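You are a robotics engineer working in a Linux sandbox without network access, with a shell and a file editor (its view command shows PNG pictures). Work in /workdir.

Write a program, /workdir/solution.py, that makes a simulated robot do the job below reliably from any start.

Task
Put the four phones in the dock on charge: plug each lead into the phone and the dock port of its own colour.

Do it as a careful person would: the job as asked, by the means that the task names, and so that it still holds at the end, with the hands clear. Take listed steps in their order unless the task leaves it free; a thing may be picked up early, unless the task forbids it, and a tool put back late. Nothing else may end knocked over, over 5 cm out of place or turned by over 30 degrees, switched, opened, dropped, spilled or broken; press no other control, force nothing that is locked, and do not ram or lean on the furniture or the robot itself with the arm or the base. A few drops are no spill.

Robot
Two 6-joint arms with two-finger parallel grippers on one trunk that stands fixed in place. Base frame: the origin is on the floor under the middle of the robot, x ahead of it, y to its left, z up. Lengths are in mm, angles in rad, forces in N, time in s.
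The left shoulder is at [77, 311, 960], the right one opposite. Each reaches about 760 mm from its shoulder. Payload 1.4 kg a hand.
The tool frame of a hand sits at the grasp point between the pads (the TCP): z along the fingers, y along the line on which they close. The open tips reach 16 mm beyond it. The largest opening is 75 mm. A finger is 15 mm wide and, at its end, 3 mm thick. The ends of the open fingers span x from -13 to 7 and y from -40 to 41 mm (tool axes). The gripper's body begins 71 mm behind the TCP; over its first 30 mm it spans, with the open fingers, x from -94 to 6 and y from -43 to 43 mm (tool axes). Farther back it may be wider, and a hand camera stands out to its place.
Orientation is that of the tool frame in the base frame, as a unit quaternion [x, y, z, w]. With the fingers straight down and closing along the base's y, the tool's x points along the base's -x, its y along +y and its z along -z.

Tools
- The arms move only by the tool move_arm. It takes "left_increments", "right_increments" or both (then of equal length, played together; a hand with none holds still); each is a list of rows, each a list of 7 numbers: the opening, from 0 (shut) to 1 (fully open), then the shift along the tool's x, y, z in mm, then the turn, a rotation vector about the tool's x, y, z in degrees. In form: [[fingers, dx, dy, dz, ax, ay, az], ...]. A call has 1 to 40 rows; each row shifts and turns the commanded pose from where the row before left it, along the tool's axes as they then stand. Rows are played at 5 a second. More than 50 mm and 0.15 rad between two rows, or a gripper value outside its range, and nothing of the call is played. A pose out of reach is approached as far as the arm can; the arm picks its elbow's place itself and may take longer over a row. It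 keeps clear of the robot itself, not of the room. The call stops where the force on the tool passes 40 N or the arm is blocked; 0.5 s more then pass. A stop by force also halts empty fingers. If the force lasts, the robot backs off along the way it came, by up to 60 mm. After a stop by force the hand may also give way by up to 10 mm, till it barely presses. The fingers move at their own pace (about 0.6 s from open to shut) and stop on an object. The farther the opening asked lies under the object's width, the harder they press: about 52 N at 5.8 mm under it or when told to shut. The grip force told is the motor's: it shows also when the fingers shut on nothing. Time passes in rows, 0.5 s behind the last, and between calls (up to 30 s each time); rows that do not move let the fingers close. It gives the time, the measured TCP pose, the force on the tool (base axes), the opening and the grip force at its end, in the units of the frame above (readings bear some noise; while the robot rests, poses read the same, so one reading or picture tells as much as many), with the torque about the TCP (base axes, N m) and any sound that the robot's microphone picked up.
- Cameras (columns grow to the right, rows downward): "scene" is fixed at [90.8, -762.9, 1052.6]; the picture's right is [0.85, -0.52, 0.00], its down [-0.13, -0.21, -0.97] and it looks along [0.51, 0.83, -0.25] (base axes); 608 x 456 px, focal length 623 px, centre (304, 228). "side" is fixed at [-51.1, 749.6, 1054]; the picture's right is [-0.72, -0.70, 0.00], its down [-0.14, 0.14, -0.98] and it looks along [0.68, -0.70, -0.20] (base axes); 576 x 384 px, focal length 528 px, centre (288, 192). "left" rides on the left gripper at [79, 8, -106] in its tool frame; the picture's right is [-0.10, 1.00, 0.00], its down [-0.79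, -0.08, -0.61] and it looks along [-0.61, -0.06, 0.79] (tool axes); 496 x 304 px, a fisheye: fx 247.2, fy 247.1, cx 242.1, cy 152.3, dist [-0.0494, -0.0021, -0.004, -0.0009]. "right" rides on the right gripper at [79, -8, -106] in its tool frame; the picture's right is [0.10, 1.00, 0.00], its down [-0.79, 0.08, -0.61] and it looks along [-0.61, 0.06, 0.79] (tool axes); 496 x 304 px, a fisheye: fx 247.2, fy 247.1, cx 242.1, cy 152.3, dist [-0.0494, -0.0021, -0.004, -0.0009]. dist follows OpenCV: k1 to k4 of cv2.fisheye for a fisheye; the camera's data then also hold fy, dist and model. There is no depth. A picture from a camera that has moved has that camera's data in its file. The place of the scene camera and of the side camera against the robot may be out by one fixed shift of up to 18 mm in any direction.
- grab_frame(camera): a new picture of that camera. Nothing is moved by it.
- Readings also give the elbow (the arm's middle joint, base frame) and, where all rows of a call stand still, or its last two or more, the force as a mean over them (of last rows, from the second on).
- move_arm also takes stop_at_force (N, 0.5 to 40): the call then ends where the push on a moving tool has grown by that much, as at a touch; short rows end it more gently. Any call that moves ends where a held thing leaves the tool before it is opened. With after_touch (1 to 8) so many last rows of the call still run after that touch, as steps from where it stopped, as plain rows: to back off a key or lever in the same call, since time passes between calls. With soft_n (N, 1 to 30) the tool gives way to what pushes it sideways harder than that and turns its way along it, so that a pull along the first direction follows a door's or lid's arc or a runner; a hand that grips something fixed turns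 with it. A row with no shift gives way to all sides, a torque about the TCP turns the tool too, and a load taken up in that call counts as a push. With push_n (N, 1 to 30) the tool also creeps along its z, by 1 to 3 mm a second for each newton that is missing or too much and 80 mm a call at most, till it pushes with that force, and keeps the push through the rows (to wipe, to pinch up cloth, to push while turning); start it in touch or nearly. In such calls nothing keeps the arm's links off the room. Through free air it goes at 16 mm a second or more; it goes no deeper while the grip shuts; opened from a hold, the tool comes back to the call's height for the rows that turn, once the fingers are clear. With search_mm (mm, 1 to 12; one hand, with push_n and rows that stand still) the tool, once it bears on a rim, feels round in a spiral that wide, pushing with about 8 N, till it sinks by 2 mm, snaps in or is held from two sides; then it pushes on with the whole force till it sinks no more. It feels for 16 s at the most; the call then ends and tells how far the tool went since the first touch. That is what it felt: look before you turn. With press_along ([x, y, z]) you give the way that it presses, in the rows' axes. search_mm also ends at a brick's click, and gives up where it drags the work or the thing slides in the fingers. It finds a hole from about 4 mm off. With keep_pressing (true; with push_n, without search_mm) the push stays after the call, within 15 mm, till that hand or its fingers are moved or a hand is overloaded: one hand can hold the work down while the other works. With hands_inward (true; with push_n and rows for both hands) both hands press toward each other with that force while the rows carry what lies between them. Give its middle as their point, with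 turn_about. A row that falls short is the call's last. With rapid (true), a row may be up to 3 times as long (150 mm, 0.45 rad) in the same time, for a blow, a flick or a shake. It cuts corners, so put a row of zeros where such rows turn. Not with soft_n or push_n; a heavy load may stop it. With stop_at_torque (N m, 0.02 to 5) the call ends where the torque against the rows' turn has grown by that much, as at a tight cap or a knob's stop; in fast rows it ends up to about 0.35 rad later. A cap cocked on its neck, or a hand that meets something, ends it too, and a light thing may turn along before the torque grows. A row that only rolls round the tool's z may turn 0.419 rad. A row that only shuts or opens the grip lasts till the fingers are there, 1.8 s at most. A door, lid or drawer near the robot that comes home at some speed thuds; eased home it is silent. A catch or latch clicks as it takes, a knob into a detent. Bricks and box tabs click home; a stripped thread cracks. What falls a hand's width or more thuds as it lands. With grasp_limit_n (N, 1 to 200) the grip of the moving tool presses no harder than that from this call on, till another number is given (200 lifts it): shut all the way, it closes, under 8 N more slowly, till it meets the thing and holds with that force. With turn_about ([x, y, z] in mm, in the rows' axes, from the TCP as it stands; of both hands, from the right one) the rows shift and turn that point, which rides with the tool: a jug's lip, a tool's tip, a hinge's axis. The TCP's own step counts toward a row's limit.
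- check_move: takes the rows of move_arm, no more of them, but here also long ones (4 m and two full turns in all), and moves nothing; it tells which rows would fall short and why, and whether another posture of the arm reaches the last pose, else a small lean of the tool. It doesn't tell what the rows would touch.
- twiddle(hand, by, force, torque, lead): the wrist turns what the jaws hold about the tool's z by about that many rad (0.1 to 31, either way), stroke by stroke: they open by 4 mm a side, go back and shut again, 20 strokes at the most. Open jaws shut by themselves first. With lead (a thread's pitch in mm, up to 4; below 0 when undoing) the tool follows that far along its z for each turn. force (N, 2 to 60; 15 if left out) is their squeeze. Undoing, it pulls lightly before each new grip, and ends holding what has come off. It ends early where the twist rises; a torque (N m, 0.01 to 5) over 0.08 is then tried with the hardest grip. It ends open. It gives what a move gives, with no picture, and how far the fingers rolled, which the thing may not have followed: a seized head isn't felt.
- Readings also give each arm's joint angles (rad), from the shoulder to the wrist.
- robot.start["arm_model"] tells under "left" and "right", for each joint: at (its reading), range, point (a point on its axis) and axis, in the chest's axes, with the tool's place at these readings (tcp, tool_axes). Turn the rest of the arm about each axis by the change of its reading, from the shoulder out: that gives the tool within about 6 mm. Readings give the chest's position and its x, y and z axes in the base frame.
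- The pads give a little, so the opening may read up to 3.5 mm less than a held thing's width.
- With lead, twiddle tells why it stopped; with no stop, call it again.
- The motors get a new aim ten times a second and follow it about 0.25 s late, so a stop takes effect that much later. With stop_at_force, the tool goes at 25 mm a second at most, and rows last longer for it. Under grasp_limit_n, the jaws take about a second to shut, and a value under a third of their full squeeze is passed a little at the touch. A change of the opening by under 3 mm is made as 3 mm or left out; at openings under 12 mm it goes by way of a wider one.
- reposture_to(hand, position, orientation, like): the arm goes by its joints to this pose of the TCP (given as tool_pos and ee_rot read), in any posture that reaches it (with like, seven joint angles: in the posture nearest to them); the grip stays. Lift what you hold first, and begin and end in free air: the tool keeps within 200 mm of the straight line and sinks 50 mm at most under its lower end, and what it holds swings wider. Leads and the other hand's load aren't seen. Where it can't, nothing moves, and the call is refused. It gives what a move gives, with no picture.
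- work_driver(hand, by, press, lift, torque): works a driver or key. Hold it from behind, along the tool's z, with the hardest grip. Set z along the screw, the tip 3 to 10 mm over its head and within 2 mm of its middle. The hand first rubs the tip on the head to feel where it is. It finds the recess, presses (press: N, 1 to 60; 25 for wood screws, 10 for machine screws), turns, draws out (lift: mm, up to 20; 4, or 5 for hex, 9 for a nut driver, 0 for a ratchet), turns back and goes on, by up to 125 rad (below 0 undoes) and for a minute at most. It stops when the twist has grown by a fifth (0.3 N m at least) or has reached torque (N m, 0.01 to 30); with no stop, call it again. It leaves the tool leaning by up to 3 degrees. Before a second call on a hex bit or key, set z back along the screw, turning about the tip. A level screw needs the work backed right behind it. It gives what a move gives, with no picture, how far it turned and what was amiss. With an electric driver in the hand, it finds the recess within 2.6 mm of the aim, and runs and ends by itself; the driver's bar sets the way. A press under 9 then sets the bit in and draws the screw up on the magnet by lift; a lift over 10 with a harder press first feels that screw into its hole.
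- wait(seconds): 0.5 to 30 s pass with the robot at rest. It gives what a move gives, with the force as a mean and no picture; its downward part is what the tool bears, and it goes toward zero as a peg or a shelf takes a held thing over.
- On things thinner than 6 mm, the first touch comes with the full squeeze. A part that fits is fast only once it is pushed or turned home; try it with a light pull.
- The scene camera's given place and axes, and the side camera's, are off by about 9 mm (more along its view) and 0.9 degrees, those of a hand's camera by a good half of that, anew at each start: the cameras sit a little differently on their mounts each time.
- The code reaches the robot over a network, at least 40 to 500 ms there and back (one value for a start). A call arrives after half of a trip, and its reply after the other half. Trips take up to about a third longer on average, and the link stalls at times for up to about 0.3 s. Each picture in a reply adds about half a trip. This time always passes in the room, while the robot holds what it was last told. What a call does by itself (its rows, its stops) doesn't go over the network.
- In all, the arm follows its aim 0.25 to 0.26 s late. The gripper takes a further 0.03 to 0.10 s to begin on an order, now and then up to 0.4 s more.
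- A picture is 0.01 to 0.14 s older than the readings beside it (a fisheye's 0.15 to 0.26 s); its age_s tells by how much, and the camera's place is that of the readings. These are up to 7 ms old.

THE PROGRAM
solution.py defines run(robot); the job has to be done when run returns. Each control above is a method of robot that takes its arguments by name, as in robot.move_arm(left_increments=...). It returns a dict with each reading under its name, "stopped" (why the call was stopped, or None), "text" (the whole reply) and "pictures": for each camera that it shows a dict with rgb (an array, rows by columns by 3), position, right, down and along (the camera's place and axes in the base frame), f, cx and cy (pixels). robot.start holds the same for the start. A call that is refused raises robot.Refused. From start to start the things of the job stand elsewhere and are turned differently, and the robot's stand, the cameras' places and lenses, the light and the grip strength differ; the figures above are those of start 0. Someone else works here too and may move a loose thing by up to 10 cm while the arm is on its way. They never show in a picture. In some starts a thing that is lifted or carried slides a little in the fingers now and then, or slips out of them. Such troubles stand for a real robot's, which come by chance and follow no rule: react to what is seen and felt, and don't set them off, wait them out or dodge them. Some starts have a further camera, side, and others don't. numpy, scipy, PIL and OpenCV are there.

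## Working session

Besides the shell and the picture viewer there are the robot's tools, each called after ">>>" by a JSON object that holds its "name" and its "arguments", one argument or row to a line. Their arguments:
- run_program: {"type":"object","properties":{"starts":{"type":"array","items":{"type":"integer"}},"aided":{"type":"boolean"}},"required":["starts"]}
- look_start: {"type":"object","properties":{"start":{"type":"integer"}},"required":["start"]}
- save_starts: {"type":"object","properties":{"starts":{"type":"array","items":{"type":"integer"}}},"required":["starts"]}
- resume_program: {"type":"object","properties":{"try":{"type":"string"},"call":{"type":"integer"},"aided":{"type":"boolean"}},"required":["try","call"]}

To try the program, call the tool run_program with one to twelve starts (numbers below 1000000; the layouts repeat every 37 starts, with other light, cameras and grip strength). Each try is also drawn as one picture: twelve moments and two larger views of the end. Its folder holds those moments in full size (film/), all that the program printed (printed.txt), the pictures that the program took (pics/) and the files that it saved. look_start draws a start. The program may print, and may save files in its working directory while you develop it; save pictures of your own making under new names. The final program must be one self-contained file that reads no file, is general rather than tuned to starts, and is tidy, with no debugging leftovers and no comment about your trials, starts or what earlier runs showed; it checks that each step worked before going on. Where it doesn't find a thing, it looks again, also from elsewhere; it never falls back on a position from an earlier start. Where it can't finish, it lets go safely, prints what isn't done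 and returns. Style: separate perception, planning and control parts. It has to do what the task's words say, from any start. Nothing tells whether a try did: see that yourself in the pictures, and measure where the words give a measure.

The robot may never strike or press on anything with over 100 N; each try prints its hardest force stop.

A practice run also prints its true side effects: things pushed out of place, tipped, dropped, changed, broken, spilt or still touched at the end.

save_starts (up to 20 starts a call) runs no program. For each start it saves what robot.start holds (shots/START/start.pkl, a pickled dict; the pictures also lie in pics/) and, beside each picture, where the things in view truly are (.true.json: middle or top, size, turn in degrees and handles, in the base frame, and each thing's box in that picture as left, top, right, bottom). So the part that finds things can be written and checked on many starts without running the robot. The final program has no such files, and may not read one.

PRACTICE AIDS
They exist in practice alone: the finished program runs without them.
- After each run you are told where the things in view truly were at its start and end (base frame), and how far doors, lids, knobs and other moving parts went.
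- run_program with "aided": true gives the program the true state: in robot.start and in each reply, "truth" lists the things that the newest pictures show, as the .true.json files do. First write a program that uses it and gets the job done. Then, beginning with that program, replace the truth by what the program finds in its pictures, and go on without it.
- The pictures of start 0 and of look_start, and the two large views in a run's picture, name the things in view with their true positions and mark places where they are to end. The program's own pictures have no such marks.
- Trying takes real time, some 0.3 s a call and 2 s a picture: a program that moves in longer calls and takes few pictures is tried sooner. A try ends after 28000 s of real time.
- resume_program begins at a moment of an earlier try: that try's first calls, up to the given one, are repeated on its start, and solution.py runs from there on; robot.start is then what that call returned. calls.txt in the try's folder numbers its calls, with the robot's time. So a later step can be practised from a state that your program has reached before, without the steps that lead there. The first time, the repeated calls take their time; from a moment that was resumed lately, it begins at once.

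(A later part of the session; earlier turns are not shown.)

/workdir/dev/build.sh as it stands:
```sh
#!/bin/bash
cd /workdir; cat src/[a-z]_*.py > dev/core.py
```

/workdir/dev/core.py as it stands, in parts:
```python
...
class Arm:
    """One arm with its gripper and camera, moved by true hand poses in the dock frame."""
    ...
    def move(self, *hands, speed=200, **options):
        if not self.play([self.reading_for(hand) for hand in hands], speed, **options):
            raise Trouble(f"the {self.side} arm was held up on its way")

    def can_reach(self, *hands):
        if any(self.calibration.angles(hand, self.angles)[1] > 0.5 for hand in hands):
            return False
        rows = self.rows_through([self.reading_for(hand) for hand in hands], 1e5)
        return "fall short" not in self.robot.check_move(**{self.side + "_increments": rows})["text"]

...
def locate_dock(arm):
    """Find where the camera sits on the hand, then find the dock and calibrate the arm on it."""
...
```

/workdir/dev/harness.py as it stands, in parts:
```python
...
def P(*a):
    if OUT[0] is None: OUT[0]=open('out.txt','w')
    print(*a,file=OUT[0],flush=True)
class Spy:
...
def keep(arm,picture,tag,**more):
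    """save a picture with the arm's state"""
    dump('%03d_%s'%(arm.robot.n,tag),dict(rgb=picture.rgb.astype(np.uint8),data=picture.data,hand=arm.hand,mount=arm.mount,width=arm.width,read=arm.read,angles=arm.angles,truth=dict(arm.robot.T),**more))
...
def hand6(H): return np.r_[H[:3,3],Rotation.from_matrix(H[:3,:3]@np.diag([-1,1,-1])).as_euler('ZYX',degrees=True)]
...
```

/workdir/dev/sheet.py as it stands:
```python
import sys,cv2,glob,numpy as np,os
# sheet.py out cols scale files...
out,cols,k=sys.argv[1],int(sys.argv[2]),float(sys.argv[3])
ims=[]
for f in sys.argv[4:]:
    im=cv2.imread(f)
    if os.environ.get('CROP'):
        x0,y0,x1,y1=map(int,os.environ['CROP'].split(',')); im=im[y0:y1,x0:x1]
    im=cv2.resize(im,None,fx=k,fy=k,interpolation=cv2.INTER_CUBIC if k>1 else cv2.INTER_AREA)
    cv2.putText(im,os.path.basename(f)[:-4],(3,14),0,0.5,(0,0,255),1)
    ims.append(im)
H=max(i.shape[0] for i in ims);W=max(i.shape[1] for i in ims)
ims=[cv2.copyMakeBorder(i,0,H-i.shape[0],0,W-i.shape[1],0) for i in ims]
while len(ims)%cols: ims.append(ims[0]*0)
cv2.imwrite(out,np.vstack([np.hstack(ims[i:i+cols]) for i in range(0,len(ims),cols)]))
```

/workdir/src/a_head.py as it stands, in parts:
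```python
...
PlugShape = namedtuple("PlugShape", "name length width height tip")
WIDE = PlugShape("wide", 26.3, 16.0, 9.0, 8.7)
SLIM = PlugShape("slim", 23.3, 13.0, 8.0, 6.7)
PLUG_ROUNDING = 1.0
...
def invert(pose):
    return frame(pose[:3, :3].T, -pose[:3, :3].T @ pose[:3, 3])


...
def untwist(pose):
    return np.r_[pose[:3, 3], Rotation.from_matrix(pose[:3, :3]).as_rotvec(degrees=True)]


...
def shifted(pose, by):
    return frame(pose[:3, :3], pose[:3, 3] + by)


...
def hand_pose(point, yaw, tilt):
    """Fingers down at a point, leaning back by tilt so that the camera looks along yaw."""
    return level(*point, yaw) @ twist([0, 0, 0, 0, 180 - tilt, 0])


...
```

```bash
cd /workdir; CROP=100,0,420,160 python3 dev/sheet.py v/a.png 1 4 runs/008_start10/pics/008_left.png runs/008_start10/pics/011_left.png; ls runs/013_start10/film
```

```text
00_35s.png
01_47s.png
02_53s.png
03_63s.png
04_74s.png
05_80s.png
06_91s.png
07_96s.png
08_108s.png
09_119s.png
10_126s.png
11_135s.png
```

View /workdir/v/a.png

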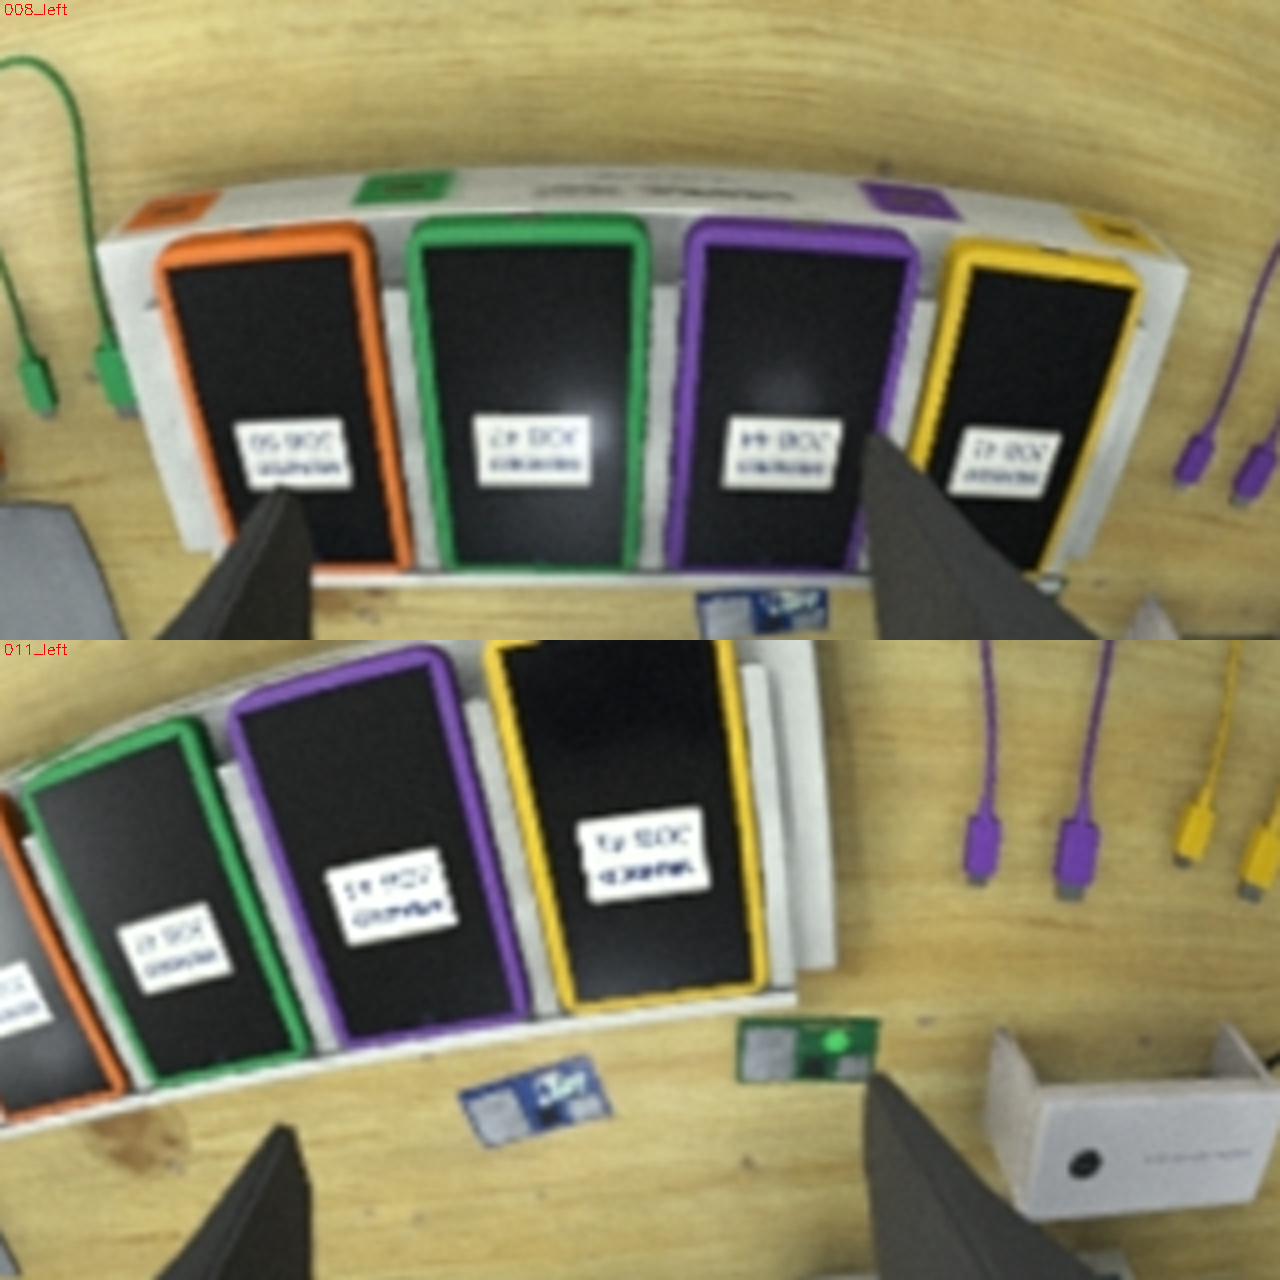

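View /workdir/runs/013_start10/film.png

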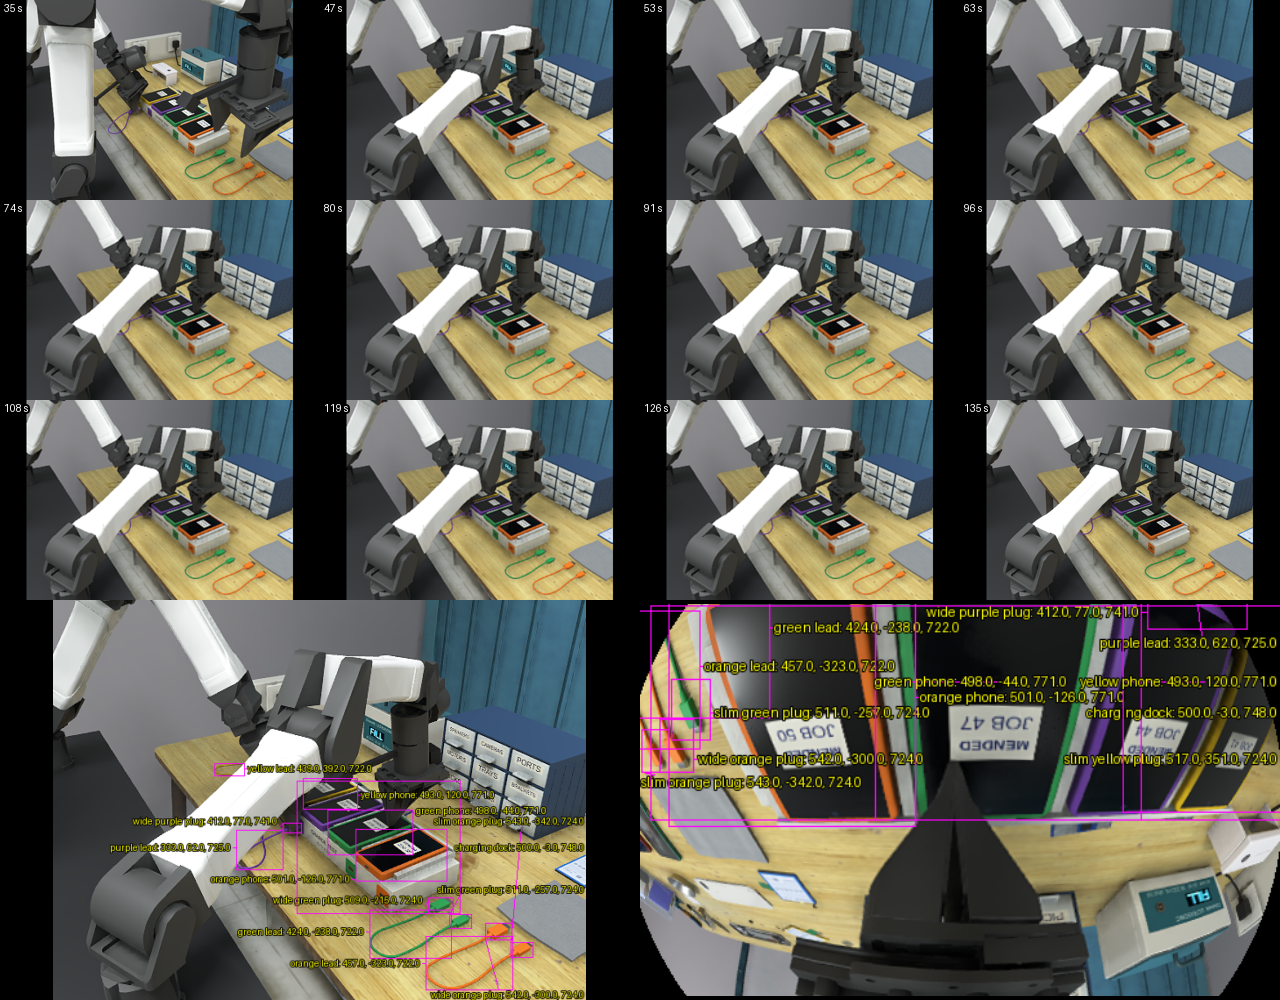

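```bash
cd /workdir; sed -i 's/26.3, 16.0, 9.0, 8.7/26.0, 16.0, 9.0, 9.0/; s/23.3, 13.0, 8.0, 6.7/23.0, 13.0, 8.0, 7.0/' src/a_head.py; bash dev/build.sh
cat > solution.py <<'E'
import sys; sys.path.insert(0,'/workdir/dev')
from harness import *
def run(robot):
    robot=Spy(robot); L,R=Arm(robot,'left'),Arm(robot,'right')
    R.move(hand_pose((330,-400,230),0,10))
    look=Arm.look
    def look2(a):
        H=a.hand; p=look(a); keep(a,p,a.side,dock=a.calibration.dock,sighted=a.sighting is not None)
        P(robot.n,a.side,hand6(a.hand).round(0),untwist(invert(H)@a.hand).round(1),a.sighting and (a.sighting.inliers,round(a.sighting.share,2))); return p
    Arm.look=look2
    for a in (L,R):
        try: locate_dock(a)
        except Trouble as e: P(e); continue
        P('dock',a.calibration.state[:10],[int(p) for p in a.paints],untwist(invert(a.given_mount)@a.mount)[:3])
        for x,y,tilt in ((20,300,5),(150,290,15),(190,250,30)):
            H=hand_pose((x,a.sign*y,120),0,tilt)
            while not a.can_reach(H) and H[0,3]>0: H=shifted(H,[-20,-5*a.sign,0])
            a.move(H,rest=2); a.look()
        a.move(invert(a.calibration.dock)@hand_pose((330,400*a.sign,950),0,10))
    P(time.time()-robot.t0)
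E
```

```text
(no output)
```

>>> {"name": "run_program", "arguments": {
  "starts": [0,2,4,5,6,16,20,28,36],
  "aided": true
}}

```text
start 0: the program ran to its end; ended at 77 s after 45 calls; force stops 0; side effects: none; picture: runs/014_start0/film.png
truly, at the start (base frame, mm): yellow lead middle [561.0, 348.0, 722.0]; wide yellow plug middle [623.0, 411.0, 724.0], turned -58.0 degrees; slim yellow plug middle [645.0, 375.0, 724.0], turned -58.0 degrees; purple lead middle [439.0, 256.0, 722.0]; wide purple plug middle [526.0, 267.0, 724.0], turned -96.0 degrees; slim purple plug middle [522.0, 225.0, 724.0], turned -96.0 degrees; green lead middle [677.0, -239.0, 722.0]; wide green plug middle [757.0, -203.0, 724.0], turned -80.0 degrees; slim green plug middle [765.0, -244.0, 724.0], turned -80.0 degrees; orange lead middle [518.0, -383.0, 722.0]; wide orange plug middle [590.0, -331.0, 724.0], turned -68.0 degrees; slim orange plug middle [606.0, -370.0, 724.0], turned -68.0 degrees; orange phone middle [557.0, -122.0, 771.0], turned -94.0 degrees; green phone middle [562.0, -40.0, 771.0], turned -94.0 degrees; charging dock middle [568.0, 0.0, 748.0], turned -94.0 degrees; purple phone middle [567.0, 42.0, 771.0], turned -94.0 degrees
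truly, at the end (base frame, mm): yellow lead middle [561.0, 348.0, 722.0]; wide yellow plug middle [623.0, 411.0, 724.0], turned -58.0 degrees; slim yellow plug middle [645.0, 375.0, 724.0], turned -58.0 degrees; purple lead middle [439.0, 256.0, 722.0]; wide purple plug middle [526.0, 267.0, 724.0], turned -96.0 degrees; slim purple plug middle [522.0, 225.0, 724.0], turned -96.0 degrees; green lead middle [677.0, -239.0, 722.0]; wide green plug middle [757.0, -203.0, 724.0], turned -80.0 degrees; slim green plug middle [765.0, -244.0, 724.0], turned -80.0 degrees; orange lead middle [518.0, -383.0, 722.0]; wide orange plug middle [590.0, -331.0, 724.0], turned -68.0 degrees; slim orange plug middle [606.0, -370.0, 724.0], turned -68.0 degrees; orange phone middle [557.0, -122.0, 771.0], turned -94.0 degrees; green phone middle [562.0, -40.0, 771.0], turned -94.0 degrees; charging dock middle [568.0, 0.0, 748.0], turned -94.0 degrees; purple phone middle [567.0, 42.0, 771.0], turned -94.0 degrees
truly, parts that move: curing lamp key slides from 0 (shut) to 2 (open) mm: -0 at the start, -0 to -0 on the way, -0 at the end

start 2: the program ran to its end; ended at 41 s after 37 calls; force stops 0; side effects: none; picture: runs/014_start2/film.png
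truly, at the start (base frame, mm): yellow lead middle [398.0, 293.0, 722.0]; wide yellow plug middle [489.0, 299.0, 725.0], turned -99.0 degrees; slim yellow plug middle [476.0, 253.0, 724.0], turned -103.0 degrees; purple lead middle [513.0, 277.0, 722.0]; wide purple plug middle [598.0, 259.0, 724.0], turned -115.0 degrees; slim purple plug middle [582.0, 221.0, 724.0], turned -116.0 degrees; green lead middle [400.0, -300.0, 722.0]; wide green plug middle [486.0, -284.0, 724.0], turned -93.0 degrees; slim green plug middle [484.0, -326.0, 724.0], turned -93.0 degrees; orange lead middle [514.0, -338.0, 722.0]; wide orange plug middle [595.0, -315.0, 724.0], turned -127.0 degrees; slim orange plug middle [570.0, -348.0, 724.0], turned -127.0 degrees; ultraviolet curing lamp plug middle [690.0, 508.0, 805.0], turned 0.0 degrees
truly, at the end (base frame, mm): yellow lead middle [398.0, 293.0, 722.0]; wide yellow plug middle [489.0, 299.0, 725.0], turned -99.0 degrees; slim yellow plug middle [476.0, 253.0, 724.0], turned -103.0 degrees; purple lead middle [513.0, 277.0, 722.0]; wide purple plug middle [598.0, 259.0, 724.0], turned -115.0 degrees; slim purple plug middle [582.0, 221.0, 724.0], turned -116.0 degrees; green lead middle [400.0, -300.0, 722.0]; wide green plug middle [486.0, -284.0, 724.0], turned -93.0 degrees; slim green plug middle [484.0, -326.0, 724.0], turned -93.0 degrees; orange lead middle [514.0, -338.0, 722.0]; wide orange plug middle [595.0, -315.0, 724.0], turned -127.0 degrees; slim orange plug middle [570.0, -348.0, 724.0], turned -127.0 degrees; orange phone middle [525.0, -152.0, 771.0], turned -84.0 degrees; ultraviolet curing lamp plug middle [690.0, 508.0, 805.0], turned 0.0 degrees; yellow phone middle [501.0, 93.0, 771.0], turned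 -84.0 degrees; ultraviolet curing lamp cord middle [686.0, 434.0, 732.0]
truly, parts that move: curing lamp key slides from 0 (shut) to 2 (open) mm: -0 at the start, -0 to -0 on the way, -0 at the end

start 4: the program ran to its end; ended at 54 s after 41 calls; force stops 0; side effects: none; picture: runs/014_start4/film.png
truly, at the start (base frame, mm): yellow lead middle [379.0, 282.0, 722.0]; wide yellow plug middle [443.0, 343.0, 724.0], turned -60.0 degrees; slim yellow plug middle [464.0, 306.0, 724.0], turned -60.0 degrees; purple lead middle [459.0, 269.0, 725.0]; wide purple plug middle [543.0, 299.0, 724.0], turned -87.0 degrees; slim purple plug middle [545.0, 257.0, 724.0], turned -87.0 degrees; green lead middle [395.0, -234.0, 722.0]; wide green plug middle [479.0, -209.0, 724.0], turned -87.0 degrees; slim green plug middle [482.0, -251.0, 724.0], turned -87.0 degrees; orange lead middle [334.0, -331.0, 722.0]; wide orange plug middle [414.0, -293.0, 724.0], turned -79.0 degrees; slim orange plug middle [422.0, -334.0, 724.0], turned -79.0 degrees; orange phone middle [437.0, -104.0, 771.0], turned -99.0 degrees; green phone middle [450.0, -23.0, 771.0], turned -99.0 degrees; charging dock middle [459.0, 17.0, 748.0], turned -99.0 degrees; purple phone middle [462.0, 58.0, 771.0], turned -99.0 degrees
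truly, at the end (base frame, mm): yellow lead middle [379.0, 282.0, 722.0]; wide yellow plug middle [443.0, 343.0, 724.0], turned -60.0 degrees; slim yellow plug middle [464.0, 306.0, 724.0], turned -60.0 degrees; purple lead middle [459.0, 269.0, 725.0]; wide purple plug middle [543.0, 299.0, 724.0], turned -87.0 degrees; slim purple plug middle [545.0, 257.0, 724.0], turned -87.0 degrees; green lead middle [395.0, -234.0, 722.0]; wide green plug middle [479.0, -209.0, 724.0], turned -87.0 degrees; slim green plug middle [482.0, -251.0, 724.0], turned -87.0 degrees; orange lead middle [334.0, -331.0, 722.0]; wide orange plug middle [414.0, -293.0, 724.0], turned -79.0 degrees; slim orange plug middle [422.0, -334.0, 724.0], turned -79.0 degrees; yellow phone middle [474.0, 139.0, 771.0], turned -99.0 degrees; orange phone middle [437.0, -104.0, 771.0], turned -99.0 degrees; ultraviolet curing lamp middle [645.0, 330.0, 752.0], turned -90.0 degrees; curing lamp key middle [645.0, 290.0, 784.0], slid to -0.0 (shut 0.0, open 2.0)
truly, parts that move: curing lamp key slides from 0 (shut) to 2 (open) mm: -0 at the start, -0 to -0 on the way, -0 at the end; bath start key slides from 0 (shut) to 2 (open) mm: -0 at the start, -0 to -0 on the way, -0 at the end

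start 5: the program ran to its end; ended at 51 s after 37 calls; force stops 0; side effects: none; picture: runs/014_start5/film.png
truly, at the start (base frame, mm): yellow lead middle [327.0, 364.0, 722.0]; wide yellow plug middle [392.0, 424.0, 724.0], turned -61.0 degrees; slim yellow plug middle [413.0, 387.0, 724.0], turned -61.0 degrees; purple lead middle [479.0, 288.0, 722.0]; wide purple plug middle [565.0, 308.0, 724.0], turned -91.0 degrees; slim purple plug middle [564.0, 266.0, 724.0], turned -91.0 degrees; green lead middle [543.0, -187.0, 723.0]; wide green plug middle [622.0, -152.0, 724.0], turned -77.0 degrees; slim green plug middle [632.0, -193.0, 724.0], turned -77.0 degrees; orange lead middle [464.0, -200.0, 722.0]; wide orange plug middle [550.0, -178.0, 724.0], turned -90.0 degrees; slim orange plug middle [550.0, -220.0, 724.0], turned -89.0 degrees; yellow phone middle [490.0, 177.0, 771.0], turned -91.0 degrees; purple phone middle [487.0, 95.0, 771.0], turned -91.0 degrees; charging dock middle [490.0, 54.0, 748.0], turned -91.0 degrees; green phone middle [485.0, 13.0, 771.0], turned -91.0 degrees
truly, at the end (base frame, mm): yellow lead middle [327.0, 364.0, 722.0]; wide yellow plug middle [392.0, 424.0, 724.0], turned -61.0 degrees; slim yellow plug middle [413.0, 387.0, 724.0], turned -61.0 degrees; purple lead middle [479.0, 288.0, 722.0]; wide purple plug middle [565.0, 308.0, 724.0], turned -91.0 degrees; slim purple plug middle [564.0, 266.0, 724.0], turned -91.0 degrees; green lead middle [543.0, -187.0, 723.0]; wide green plug middle [622.0, -152.0, 724.0], turned -77.0 degrees; slim green plug middle [632.0, -193.0, 724.0], turned -77.0 degrees; orange lead middle [464.0, -200.0, 722.0]; wide orange plug middle [550.0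, -178.0, 724.0], turned -90.0 degrees; slim orange plug middle [550.0, -220.0, 724.0], turned -89.0 degrees; yellow phone middle [490.0, 177.0, 771.0], turned -91.0 degrees; curing lamp key middle [645.0, 340.0, 784.0], slid to -0.0 (shut 0.0, open 2.0); ultraviolet curing lamp middle [645.0, 380.0, 752.0], turned -90.0 degrees; orange phone middle [483.0, -69.0, 771.0], turned -91.0 degrees
truly, parts that move: curing lamp key slides from 0 (shut) to 2 (open) mm: -0 at the start, -0 to -0 on the way, -0 at the end; bath start key slides from 0 (shut) to 2 (open) mm: -0 at the start, -0 to -0 on the way, -0 at the end; new phone battery pull tab turns from -9 (shut) to 180 (open) degrees: -9 at the start, -9 to -9 on the way, -9 at the end

start 6: the program ran to its end; ended at 58 s after 37 calls; force stops 0; side effects: none; picture: runs/014_start6/film.png
truly, at the start (base frame, mm): yellow lead middle [341.0, 428.0, 722.0]; wide yellow plug middle [429.0, 422.0, 724.0], turned -108.0 degrees; slim yellow plug middle [416.0, 382.0, 724.0], turned -108.0 degrees; purple lead middle [307.0, 339.0, 722.0]; wide purple plug middle [395.0, 330.0, 724.0], turned -110.0 degrees; slim purple plug middle [381.0, 290.0, 724.0], turned -110.0 degrees; green lead middle [326.0, -182.0, 722.0]; wide green plug middle [412.0, -164.0, 724.0], turned -92.0 degrees; slim green plug middle [411.0, -206.0, 724.0], turned -92.0 degrees; orange lead middle [448.0, -219.0, 722.0]; wide orange plug middle [511.0, -152.0, 724.0], turned -74.0 degrees; slim orange plug middle [523.0, -192.0, 724.0], turned -74.0 degrees; yellow phone middle [437.0, 193.0, 771.0], turned -89.0 degrees; purple phone middle [439.0, 111.0, 771.0], turned -89.0 degrees; charging dock middle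 [443.0, 70.0, 748.0], turned -89.0 degrees; green phone middle [440.0, 29.0, 771.0], turned -89.0 degrees
truly, at the end (base frame, mm): yellow lead middle [341.0, 428.0, 722.0]; wide yellow plug middle [429.0, 422.0, 724.0], turned -108.0 degrees; slim yellow plug middle [416.0, 382.0, 724.0], turned -108.0 degrees; purple lead middle [307.0, 339.0, 722.0]; wide purple plug middle [395.0, 330.0, 724.0], turned -110.0 degrees; slim purple plug middle [381.0, 290.0, 724.0], turned -110.0 degrees; green lead middle [326.0, -182.0, 722.0]; wide green plug middle [412.0, -164.0, 724.0], turned -92.0 degrees; slim green plug middle [411.0, -206.0, 724.0], turned -92.0 degrees; orange lead middle [448.0, -219.0, 722.0]; wide orange plug middle [511.0, -152.0, 724.0], turned -74.0 degrees; slim orange plug middle [523.0, -192.0, 724.0], turned -74.0 degrees; yellow phone middle [437.0, 193.0, 771.0], turned -89.0 degrees; curing lamp key middle [595.0, 340.0, 784.0], slid to -0.0 (shut 0.0, open 2.0); ultraviolet curing lamp middle [595.0, 380.0, 752.0], turned -90.0 degrees; ultraviolet curing lamp plug middle [590.0, 608.0, 805.0], turned 0.0 degrees
truly, parts that move: curing lamp key slides from 0 (shut) to 2 (open) mm: -0 at the start, -0 to -0 on the way, -0 at the end; new phone battery pull tab turns from -9 (shut) to 180 (open) degrees: -9 at the start, -9 to -9 on the way, -9 at the end

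start 16: the program ran to its end; ended at 41 s after 37 calls; force stops 0; side effects: none; picture: runs/014_start16/film.png
truly, at the start (base frame, mm): yellow lead middle [498.0, 530.0, 722.0]; wide yellow plug middle [581.0, 499.0, 724.0], turned -124.0 degrees; slim yellow plug middle [557.0, 464.0, 724.0], turned -124.0 degrees; purple lead middle [457.0, 334.0, 722.0]; wide purple plug middle [531.0, 382.0, 724.0], turned -71.0 degrees; slim purple plug middle [545.0, 342.0, 724.0], turned -71.0 degrees; green lead middle [435.0, -121.0, 722.0]; wide green plug middle [523.0, -116.0, 724.0], turned -100.0 degrees; slim green plug middle [516.0, -157.0, 724.0], turned -100.0 degrees; orange lead middle [607.0, -166.0, 722.0]; wide orange plug middle [664.0, -99.0, 724.0], turned -54.0 degrees; slim orange plug middle [689.0, -133.0, 724.0], turned -54.0 degrees; red phone middle [715.0, -500.0, 724.0], turned 98.0 degrees; teal phone middle [715.0, -390.0, 724.0], turned 86.0 degrees; yellow phone middle [497.0, 237.0, 771.0], turned -87.0 degrees
truly, at the end (base frame, mm): yellow lead middle [498.0, 530.0, 722.0]; wide yellow plug middle [581.0, 499.0, 724.0], turned -124.0 degrees; slim yellow plug middle [557.0, 464.0, 724.0], turned -124.0 degrees; purple lead middle [457.0, 334.0, 722.0]; wide purple plug middle [531.0, 382.0, 724.0], turned -71.0 degrees; slim purple plug middle [545.0, 342.0, 724.0], turned -71.0 degrees; green lead middle [435.0, -121.0, 722.0]; wide green plug middle [523.0, -116.0, 724.0], turned -100.0 degrees; slim green plug middle [516.0, -157.0, 724.0], turned -100.0 degrees; orange lead middle [607.0, -166.0, 722.0]; wide orange plug middle [664.0, -99.0, 724.0], turned -54.0 degrees; slim orange plug middle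 [689.0, -133.0, 724.0], turned -54.0 degrees; yellow phone middle [497.0, 237.0, 771.0], turned -87.0 degrees; purple phone middle [500.0, 155.0, 771.0], turned -87.0 degrees; charging dock middle [506.0, 114.0, 748.0], turned -87.0 degrees; curing lamp key middle [695.0, 390.0, 784.0], slid to -0.0 (shut 0.0, open 2.0)
truly, parts that move: curing lamp key slides from 0 (shut) to 2 (open) mm: -0 at the start, -0 to -0 on the way, -0 at the end

start 20: the program ran to its end; ended at 62 s after 45 calls; force stops 0; side effects: none; picture: runs/014_start20/film.png
truly, at the start (base frame, mm): yellow lead middle [476.0, 276.0, 722.0]; wide yellow plug middle [533.0, 343.0, 724.0], turned -54.0 degrees; slim yellow plug middle [558.0, 309.0, 724.0], turned -54.0 degrees; purple lead middle [563.0, 304.0, 723.0]; wide purple plug middle [652.0, 322.0, 724.0], turned -101.0 degrees; slim purple plug middle [644.0, 280.0, 724.0], turned -101.0 degrees; green lead middle [421.0, -237.0, 722.0]; wide green plug middle [505.0, -211.0, 724.0], turned -86.0 degrees; slim green plug middle [508.0, -252.0, 724.0], turned -86.0 degrees; orange lead middle [674.0, -229.0, 722.0]; wide orange plug middle [755.0, -193.0, 724.0], turned -80.0 degrees; slim orange plug middle [763.0, -235.0, 724.0], turned -80.0 degrees
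truly, at the end (base frame, mm): yellow lead middle [476.0, 276.0, 722.0]; wide yellow plug middle [533.0, 343.0, 724.0], turned -54.0 degrees; slim yellow plug middle [558.0, 309.0, 724.0], turned -54.0 degrees; purple lead middle [563.0, 304.0, 723.0]; wide purple plug middle [652.0, 322.0, 724.0], turned -101.0 degrees; slim purple plug middle [644.0, 280.0, 724.0], turned -101.0 degrees; green lead middle [421.0, -237.0, 722.0]; wide green plug middle [505.0, -211.0, 724.0], turned -86.0 degrees; slim green plug middle [508.0, -252.0, 724.0], turned -86.0 degrees; orange lead middle [674.0, -229.0, 722.0]; wide orange plug middle [755.0, -193.0, 724.0], turned -80.0 degrees; slim orange plug middle [763.0, -235.0, 724.0], turned -80.0 degrees; yellow phone middle [565.0, 129.0, 771.0], turned -89.0 degrees; orange phone middle [570.0, -116.0, 771.0], turned -89.0 degrees
truly, parts that move: curing lamp key slides from 0 (shut) to 2 (open) mm: -0 at the start, -0 to -0 on the way, -0 at the end

start 28: the program ran to its end; ended at 67 s after 45 calls; force stops 0; side effects: none; picture: runs/014_start28/film.png
truly, at the start (base frame, mm): yellow lead middle [320.0, 437.0, 723.0]; wide yellow plug middle [408.0, 446.0, 724.0], turned -98.0 degrees; slim yellow plug middle [402.0, 404.0, 725.0], turned -98.0 degrees; purple lead middle [413.0, 392.0, 722.0]; wide purple plug middle [500.0, 400.0, 724.0], turned -99.0 degrees; slim purple plug middle [494.0, 359.0, 724.0], turned -99.0 degrees; green lead middle [371.0, -162.0, 722.0]; wide green plug middle [452.0, -128.0, 724.0], turned -81.0 degrees; slim green plug middle [459.0, -169.0, 724.0], turned -81.0 degrees; orange lead middle [392.0, -263.0, 722.0]; wide orange plug middle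 [474.0, -230.0, 724.0], turned -82.0 degrees; slim orange plug middle [480.0, -271.0, 724.0], turned -82.0 degrees; ultraviolet curing lamp plug middle [590.0, 658.0, 805.0], turned 0.0 degrees; teal phone middle [615.0, -390.0, 724.0], turned 86.0 degrees; ultraviolet curing lamp cord middle [586.0, 584.0, 732.0]; red phone middle [615.0, -500.0, 724.0], turned 98.0 degrees
truly, at the end (base frame, mm): yellow lead middle [320.0, 437.0, 723.0]; wide yellow plug middle [408.0, 446.0, 724.0], turned -98.0 degrees; slim yellow plug middle [402.0, 404.0, 725.0], turned -98.0 degrees; purple lead middle [413.0, 392.0, 722.0]; wide purple plug middle [500.0, 400.0, 724.0], turned -99.0 degrees; slim purple plug middle [494.0, 359.0, 724.0], turned -99.0 degrees; green lead middle [371.0, -162.0, 722.0]; wide green plug middle [452.0, -128.0, 724.0], turned -81.0 degrees; slim green plug middle [459.0, -169.0, 724.0], turned -81.0 degrees; orange lead middle [392.0, -263.0, 722.0]; wide orange plug middle [474.0, -230.0, 724.0], turned -82.0 degrees; slim orange plug middle [480.0, -271.0, 724.0], turned -82.0 degrees; yellow phone middle [447.0, 231.0, 771.0], turned -89.0 degrees; curing lamp key middle [595.0, 390.0, 784.0], slid to -0.0 (shut 0.0, open 2.0); ultraviolet curing lamp middle [595.0, 430.0, 752.0], turned -90.0 degrees; purple phone middle [448.0, 149.0, 771.0], turned -89.0 degrees
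truly, parts that move: curing lamp key slides from 0 (shut) to 2 (open) mm: -0 at the start, -0 to -0 on the way, -0 at the end; bath start key slides from 0 (shut) to 2 (open) mm: -0 at the start, -0 to -0 on the way, -0 at the end; new phone battery pull tab turns from -9 (shut) to 180 (open) degrees: -9 at the start, -9 to -9 on the way, -9 at the end

start 36: the program ran to its end; ended at 43 s after 39 calls; force stops 0; side effects: none; picture: runs/014_start36/film.png
truly, at the start (base frame, mm): yellow lead middle [399.0, 353.0, 722.0]; wide yellow plug middle [464.0, 413.0, 724.0], turned -61.0 degrees; slim yellow plug middle [484.0, 376.0, 724.0], turned -61.0 degrees; purple lead middle [478.0, 300.0, 722.0]; wide purple plug middle [560.0, 332.0, 724.0], turned -83.0 degrees; slim purple plug middle [566.0, 290.0, 724.0], turned -83.0 degrees; green lead middle [534.0, -157.0, 722.0]; wide green plug middle [622.0, -150.0, 724.0], turned -99.0 degrees; slim green plug middle [616.0, -191.0, 724.0], turned -99.0 degrees; orange lead middle [469.0, -165.0, 723.0]; wide orange plug middle [556.0, -153.0, 725.0], turned -95.0 degrees; slim orange plug middle [552.0, -195.0, 724.0], turned -95.0 degrees; purple phone middle [468.0, 116.0, 771.0], turned -89.0 degrees; yellow phone middle [467.0, 198.0, 771.0], turned -89.0 degrees; green phone middle [469.0, 34.0, 771.0], turned -89.0 degrees; charging dock middle [472.0, 75.0, 748.0], turned -89.0 degrees
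truly, at the end (base frame, mm): yellow lead middle [399.0, 353.0, 722.0]; wide yellow plug middle [464.0, 413.0, 724.0], turned -61.0 degrees; slim yellow plug middle [484.0, 376.0, 724.0], turned -61.0 degrees; purple lead middle [478.0, 300.0, 722.0]; wide purple plug middle [560.0, 332.0, 724.0], turned -83.0 degrees; slim purple plug middle [566.0, 290.0, 724.0], turned -83.0 degrees; green lead middle [534.0, -157.0, 722.0]; wide green plug middle [622.0, -150.0, 724.0], turned -99.0 degrees; slim green plug middle [616.0, -191.0, 724.0], turned -99.0 degrees; orange lead middle [469.0, -165.0, 723.0]; wide orange plug middle [556.0, -153.0, 725.0], turned -95.0 degrees; slim orange plug middle [552.0, -195.0, 724.0], turned -95.0 degrees; yellow phone middle [467.0, 198.0, 771.0], turned -89.0 degrees; curing lamp key middle [645.0, 340.0, 784.0], slid to -0.0 (shut 0.0, open 2.0); purple phone middle [468.0, 116.0, 771.0], turned -89.0 degrees; ultraviolet curing lamp middle [645.0, 380.0, 752.0], turned -90.0 degrees
truly, parts that move: curing lamp key slides from 0 (shut) to 2 (open) mm: -0 at the start, -0 to -0 on the way, -0 at the end; new phone battery pull tab turns from -9 (shut) to 180 (open) degrees: -9 at the start, -9 to -9 on the way, -9 at the end
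```

```bash
cd /workdir; ls; ls src dev runs | head -100; wc -l src/*.py dev/*.py; cat src/a_head.py
```

```text
dev
pics
runs
shots
solution.py
src
start0
v
dev:
__pycache__
build.sh
core.py
core_old.py
crop.py
dbg.py
fit.py
harness.py
kin.py
mont.py
old_perception1.py
sheet.py
summ.py
t1.py
t10.py
t11.py
t12.py
t13.py
t14.py
t15.py
t16.py
t17.py
t18.py
t19.py
t2.py
t3.py
t4.py
t5.py
t6.py
t7.py
t8.py
t9.py
vis.py
xlib.py

runs:
003_start4
004_start10
005_start10
005_start29
005_start31
006_start10
007_start29
008_start10
009_start10
010_start10
011_start10
012_start10
013_start10
014_start0
014_start16
014_start2
014_start20
014_start28
014_start36
014_start4
014_start5
014_start6

src:
a_head.py
b_perception.py
c_model.py
e_control.py
   103 src/a_head.py
   347 src/b_perception.py
   106 src/c_model.py
   143 src/e_control.py
   699 dev/core.py
   702 dev/core_old.py
     4 dev/crop.py
    37 dev/dbg.py
    87 dev/fit.py
    54 dev/harness.py
    24 dev/kin.py
    11 dev/mont.py
   350 dev/old_perception1.py
    15 dev/sheet.py
    11 dev/summ.py
    15 dev/t1.py
    18 dev/t10.py
    23 dev/t11.py
    17 dev/t12.py
    19 dev/t13.py
    18 dev/t14.py
    14 dev/t15.py
     9 dev/t16.py
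    26 dev/t17.py
    27 dev/t18.py
    11 dev/t19.py
    14 dev/t2.py
    19 dev/t3.py
    17 dev/t4.py
    28 dev/t5.py
    24 dev/t6.py
    21 dev/t7.py
    59 dev/t8.py
    15 dev/t9.py
    39 dev/vis.py
    38 dev/xlib.py
  3164 total
"""Put the four phones in the dock on charge.

Each lead goes with its wide plug into the dock port of its colour and with its slim plug
into the phone of its colour. All fine work is guided by the hand cameras.

Lengths are in mm, forces in N and turns in degrees (joint angles in rad). Unless said
otherwise, poses are in the dock frame: its origin lies on the bench under the middle of the
dock's front, x points into the dock, y to the left and z up.
"""
import itertools
from collections import namedtuple

import cv2
import numpy as np
from scipy.ndimage import gaussian_filter1d, maximum_filter
from scipy.optimize import least_squares
from scipy.spatial.transform import Rotation

# ======================================================================================
# Shapes of the things and of the hand
# ======================================================================================

PlugShape = namedtuple("PlugShape", "name length width height tip")
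WIDE = PlugShape("wide", 26.0, 16.0, 9.0, 9.0)
SLIM = PlugShape("slim", 23.0, 13.0, 8.0, 7.0)
PLUG_ROUNDING = 1.0

COLOURS = ("yellow", "purple", "green", "orange")
BENCH_HEIGHT = 720.0
DOCK_DEPTH, DOCK_HALF_WIDTH, DOCK_TOP = 144.0, 185.0, 58.0
DOCK_PORTS_Y, DOCK_PORT_Z = (164.0, 82.0, -82.0, -164.0), 22.0
PHONE_PORTS_Y, PHONE_PORT_Z = (123.0, 41.0, -41.0, -123.0), 51.0

FULL_OPENING = 75.0
# The corner of the fingertips on the camera's side, in the tool frame. A "hand pose" has its
# origin there and the tool's axes.
TIP_CORNER = np.array([7.0, 0.0, 16.0])
# Sections of a finger in the hand frame: z, x of its far edge, thickness.
FINGER_SECTIONS = np.array([[0, -11, 3], [-16, -23, 6], [-36, -42, 17], [-56, -67, 29], [-74, -101, 38]], float)

X_AXIS, Y_AXIS, Z_AXIS = np.eye(3)


class Trouble(Exception):
    """A step did not work out."""


# ======================================================================================
# Geometry
# ======================================================================================

def frame(rotation=None, origin=(0.0, 0.0, 0.0)):
    pose = np.eye(4)
    if rotation is not None:
        pose[:3, :3] = rotation
    pose[:3, 3] = origin
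    return pose


def invert(pose):
    return frame(pose[:3, :3].T, -pose[:3, :3].T @ pose[:3, 3])


def carry(pose, points):
    return np.asarray(points, float) @ pose[:3, :3].T + pose[:3, 3]


def twist(vector):
    """The pose of a shift and a rotation vector."""
    return frame(cv2.Rodrigues(np.radians(np.asarray(vector[3:], float)))[0], vector[:3])


def untwist(pose):
    return np.r_[pose[:3, 3], Rotation.from_matrix(pose[:3, :3]).as_rotvec(degrees=True)]


def level(x, y, z, yaw=0.0):
    return twist([x, y, z, 0, 0, yaw])


def shifted(pose, by):
    return frame(pose[:3, :3], pose[:3, 3] + by)


def heading(pose):
    """The yaw of a plug or of a hand, read from its y axis."""
    return float(np.degrees(np.arctan2(-pose[0, 1], pose[1, 1])))


def hand_pose(point, yaw, tilt):
    """Fingers down at a point, leaning back by tilt so that the camera looks along yaw."""
    return level(*point, yaw) @ twist([0, 0, 0, 0, 180 - tilt, 0])


def unit(vectors):
    return vectors / (np.linalg.norm(vectors, axis=-1, keepdims=True) + 1e-9)


def rotation_of(columns):
    u, _, vt = np.linalg.svd(np.array(columns, float).T)
    return u @ vt
```

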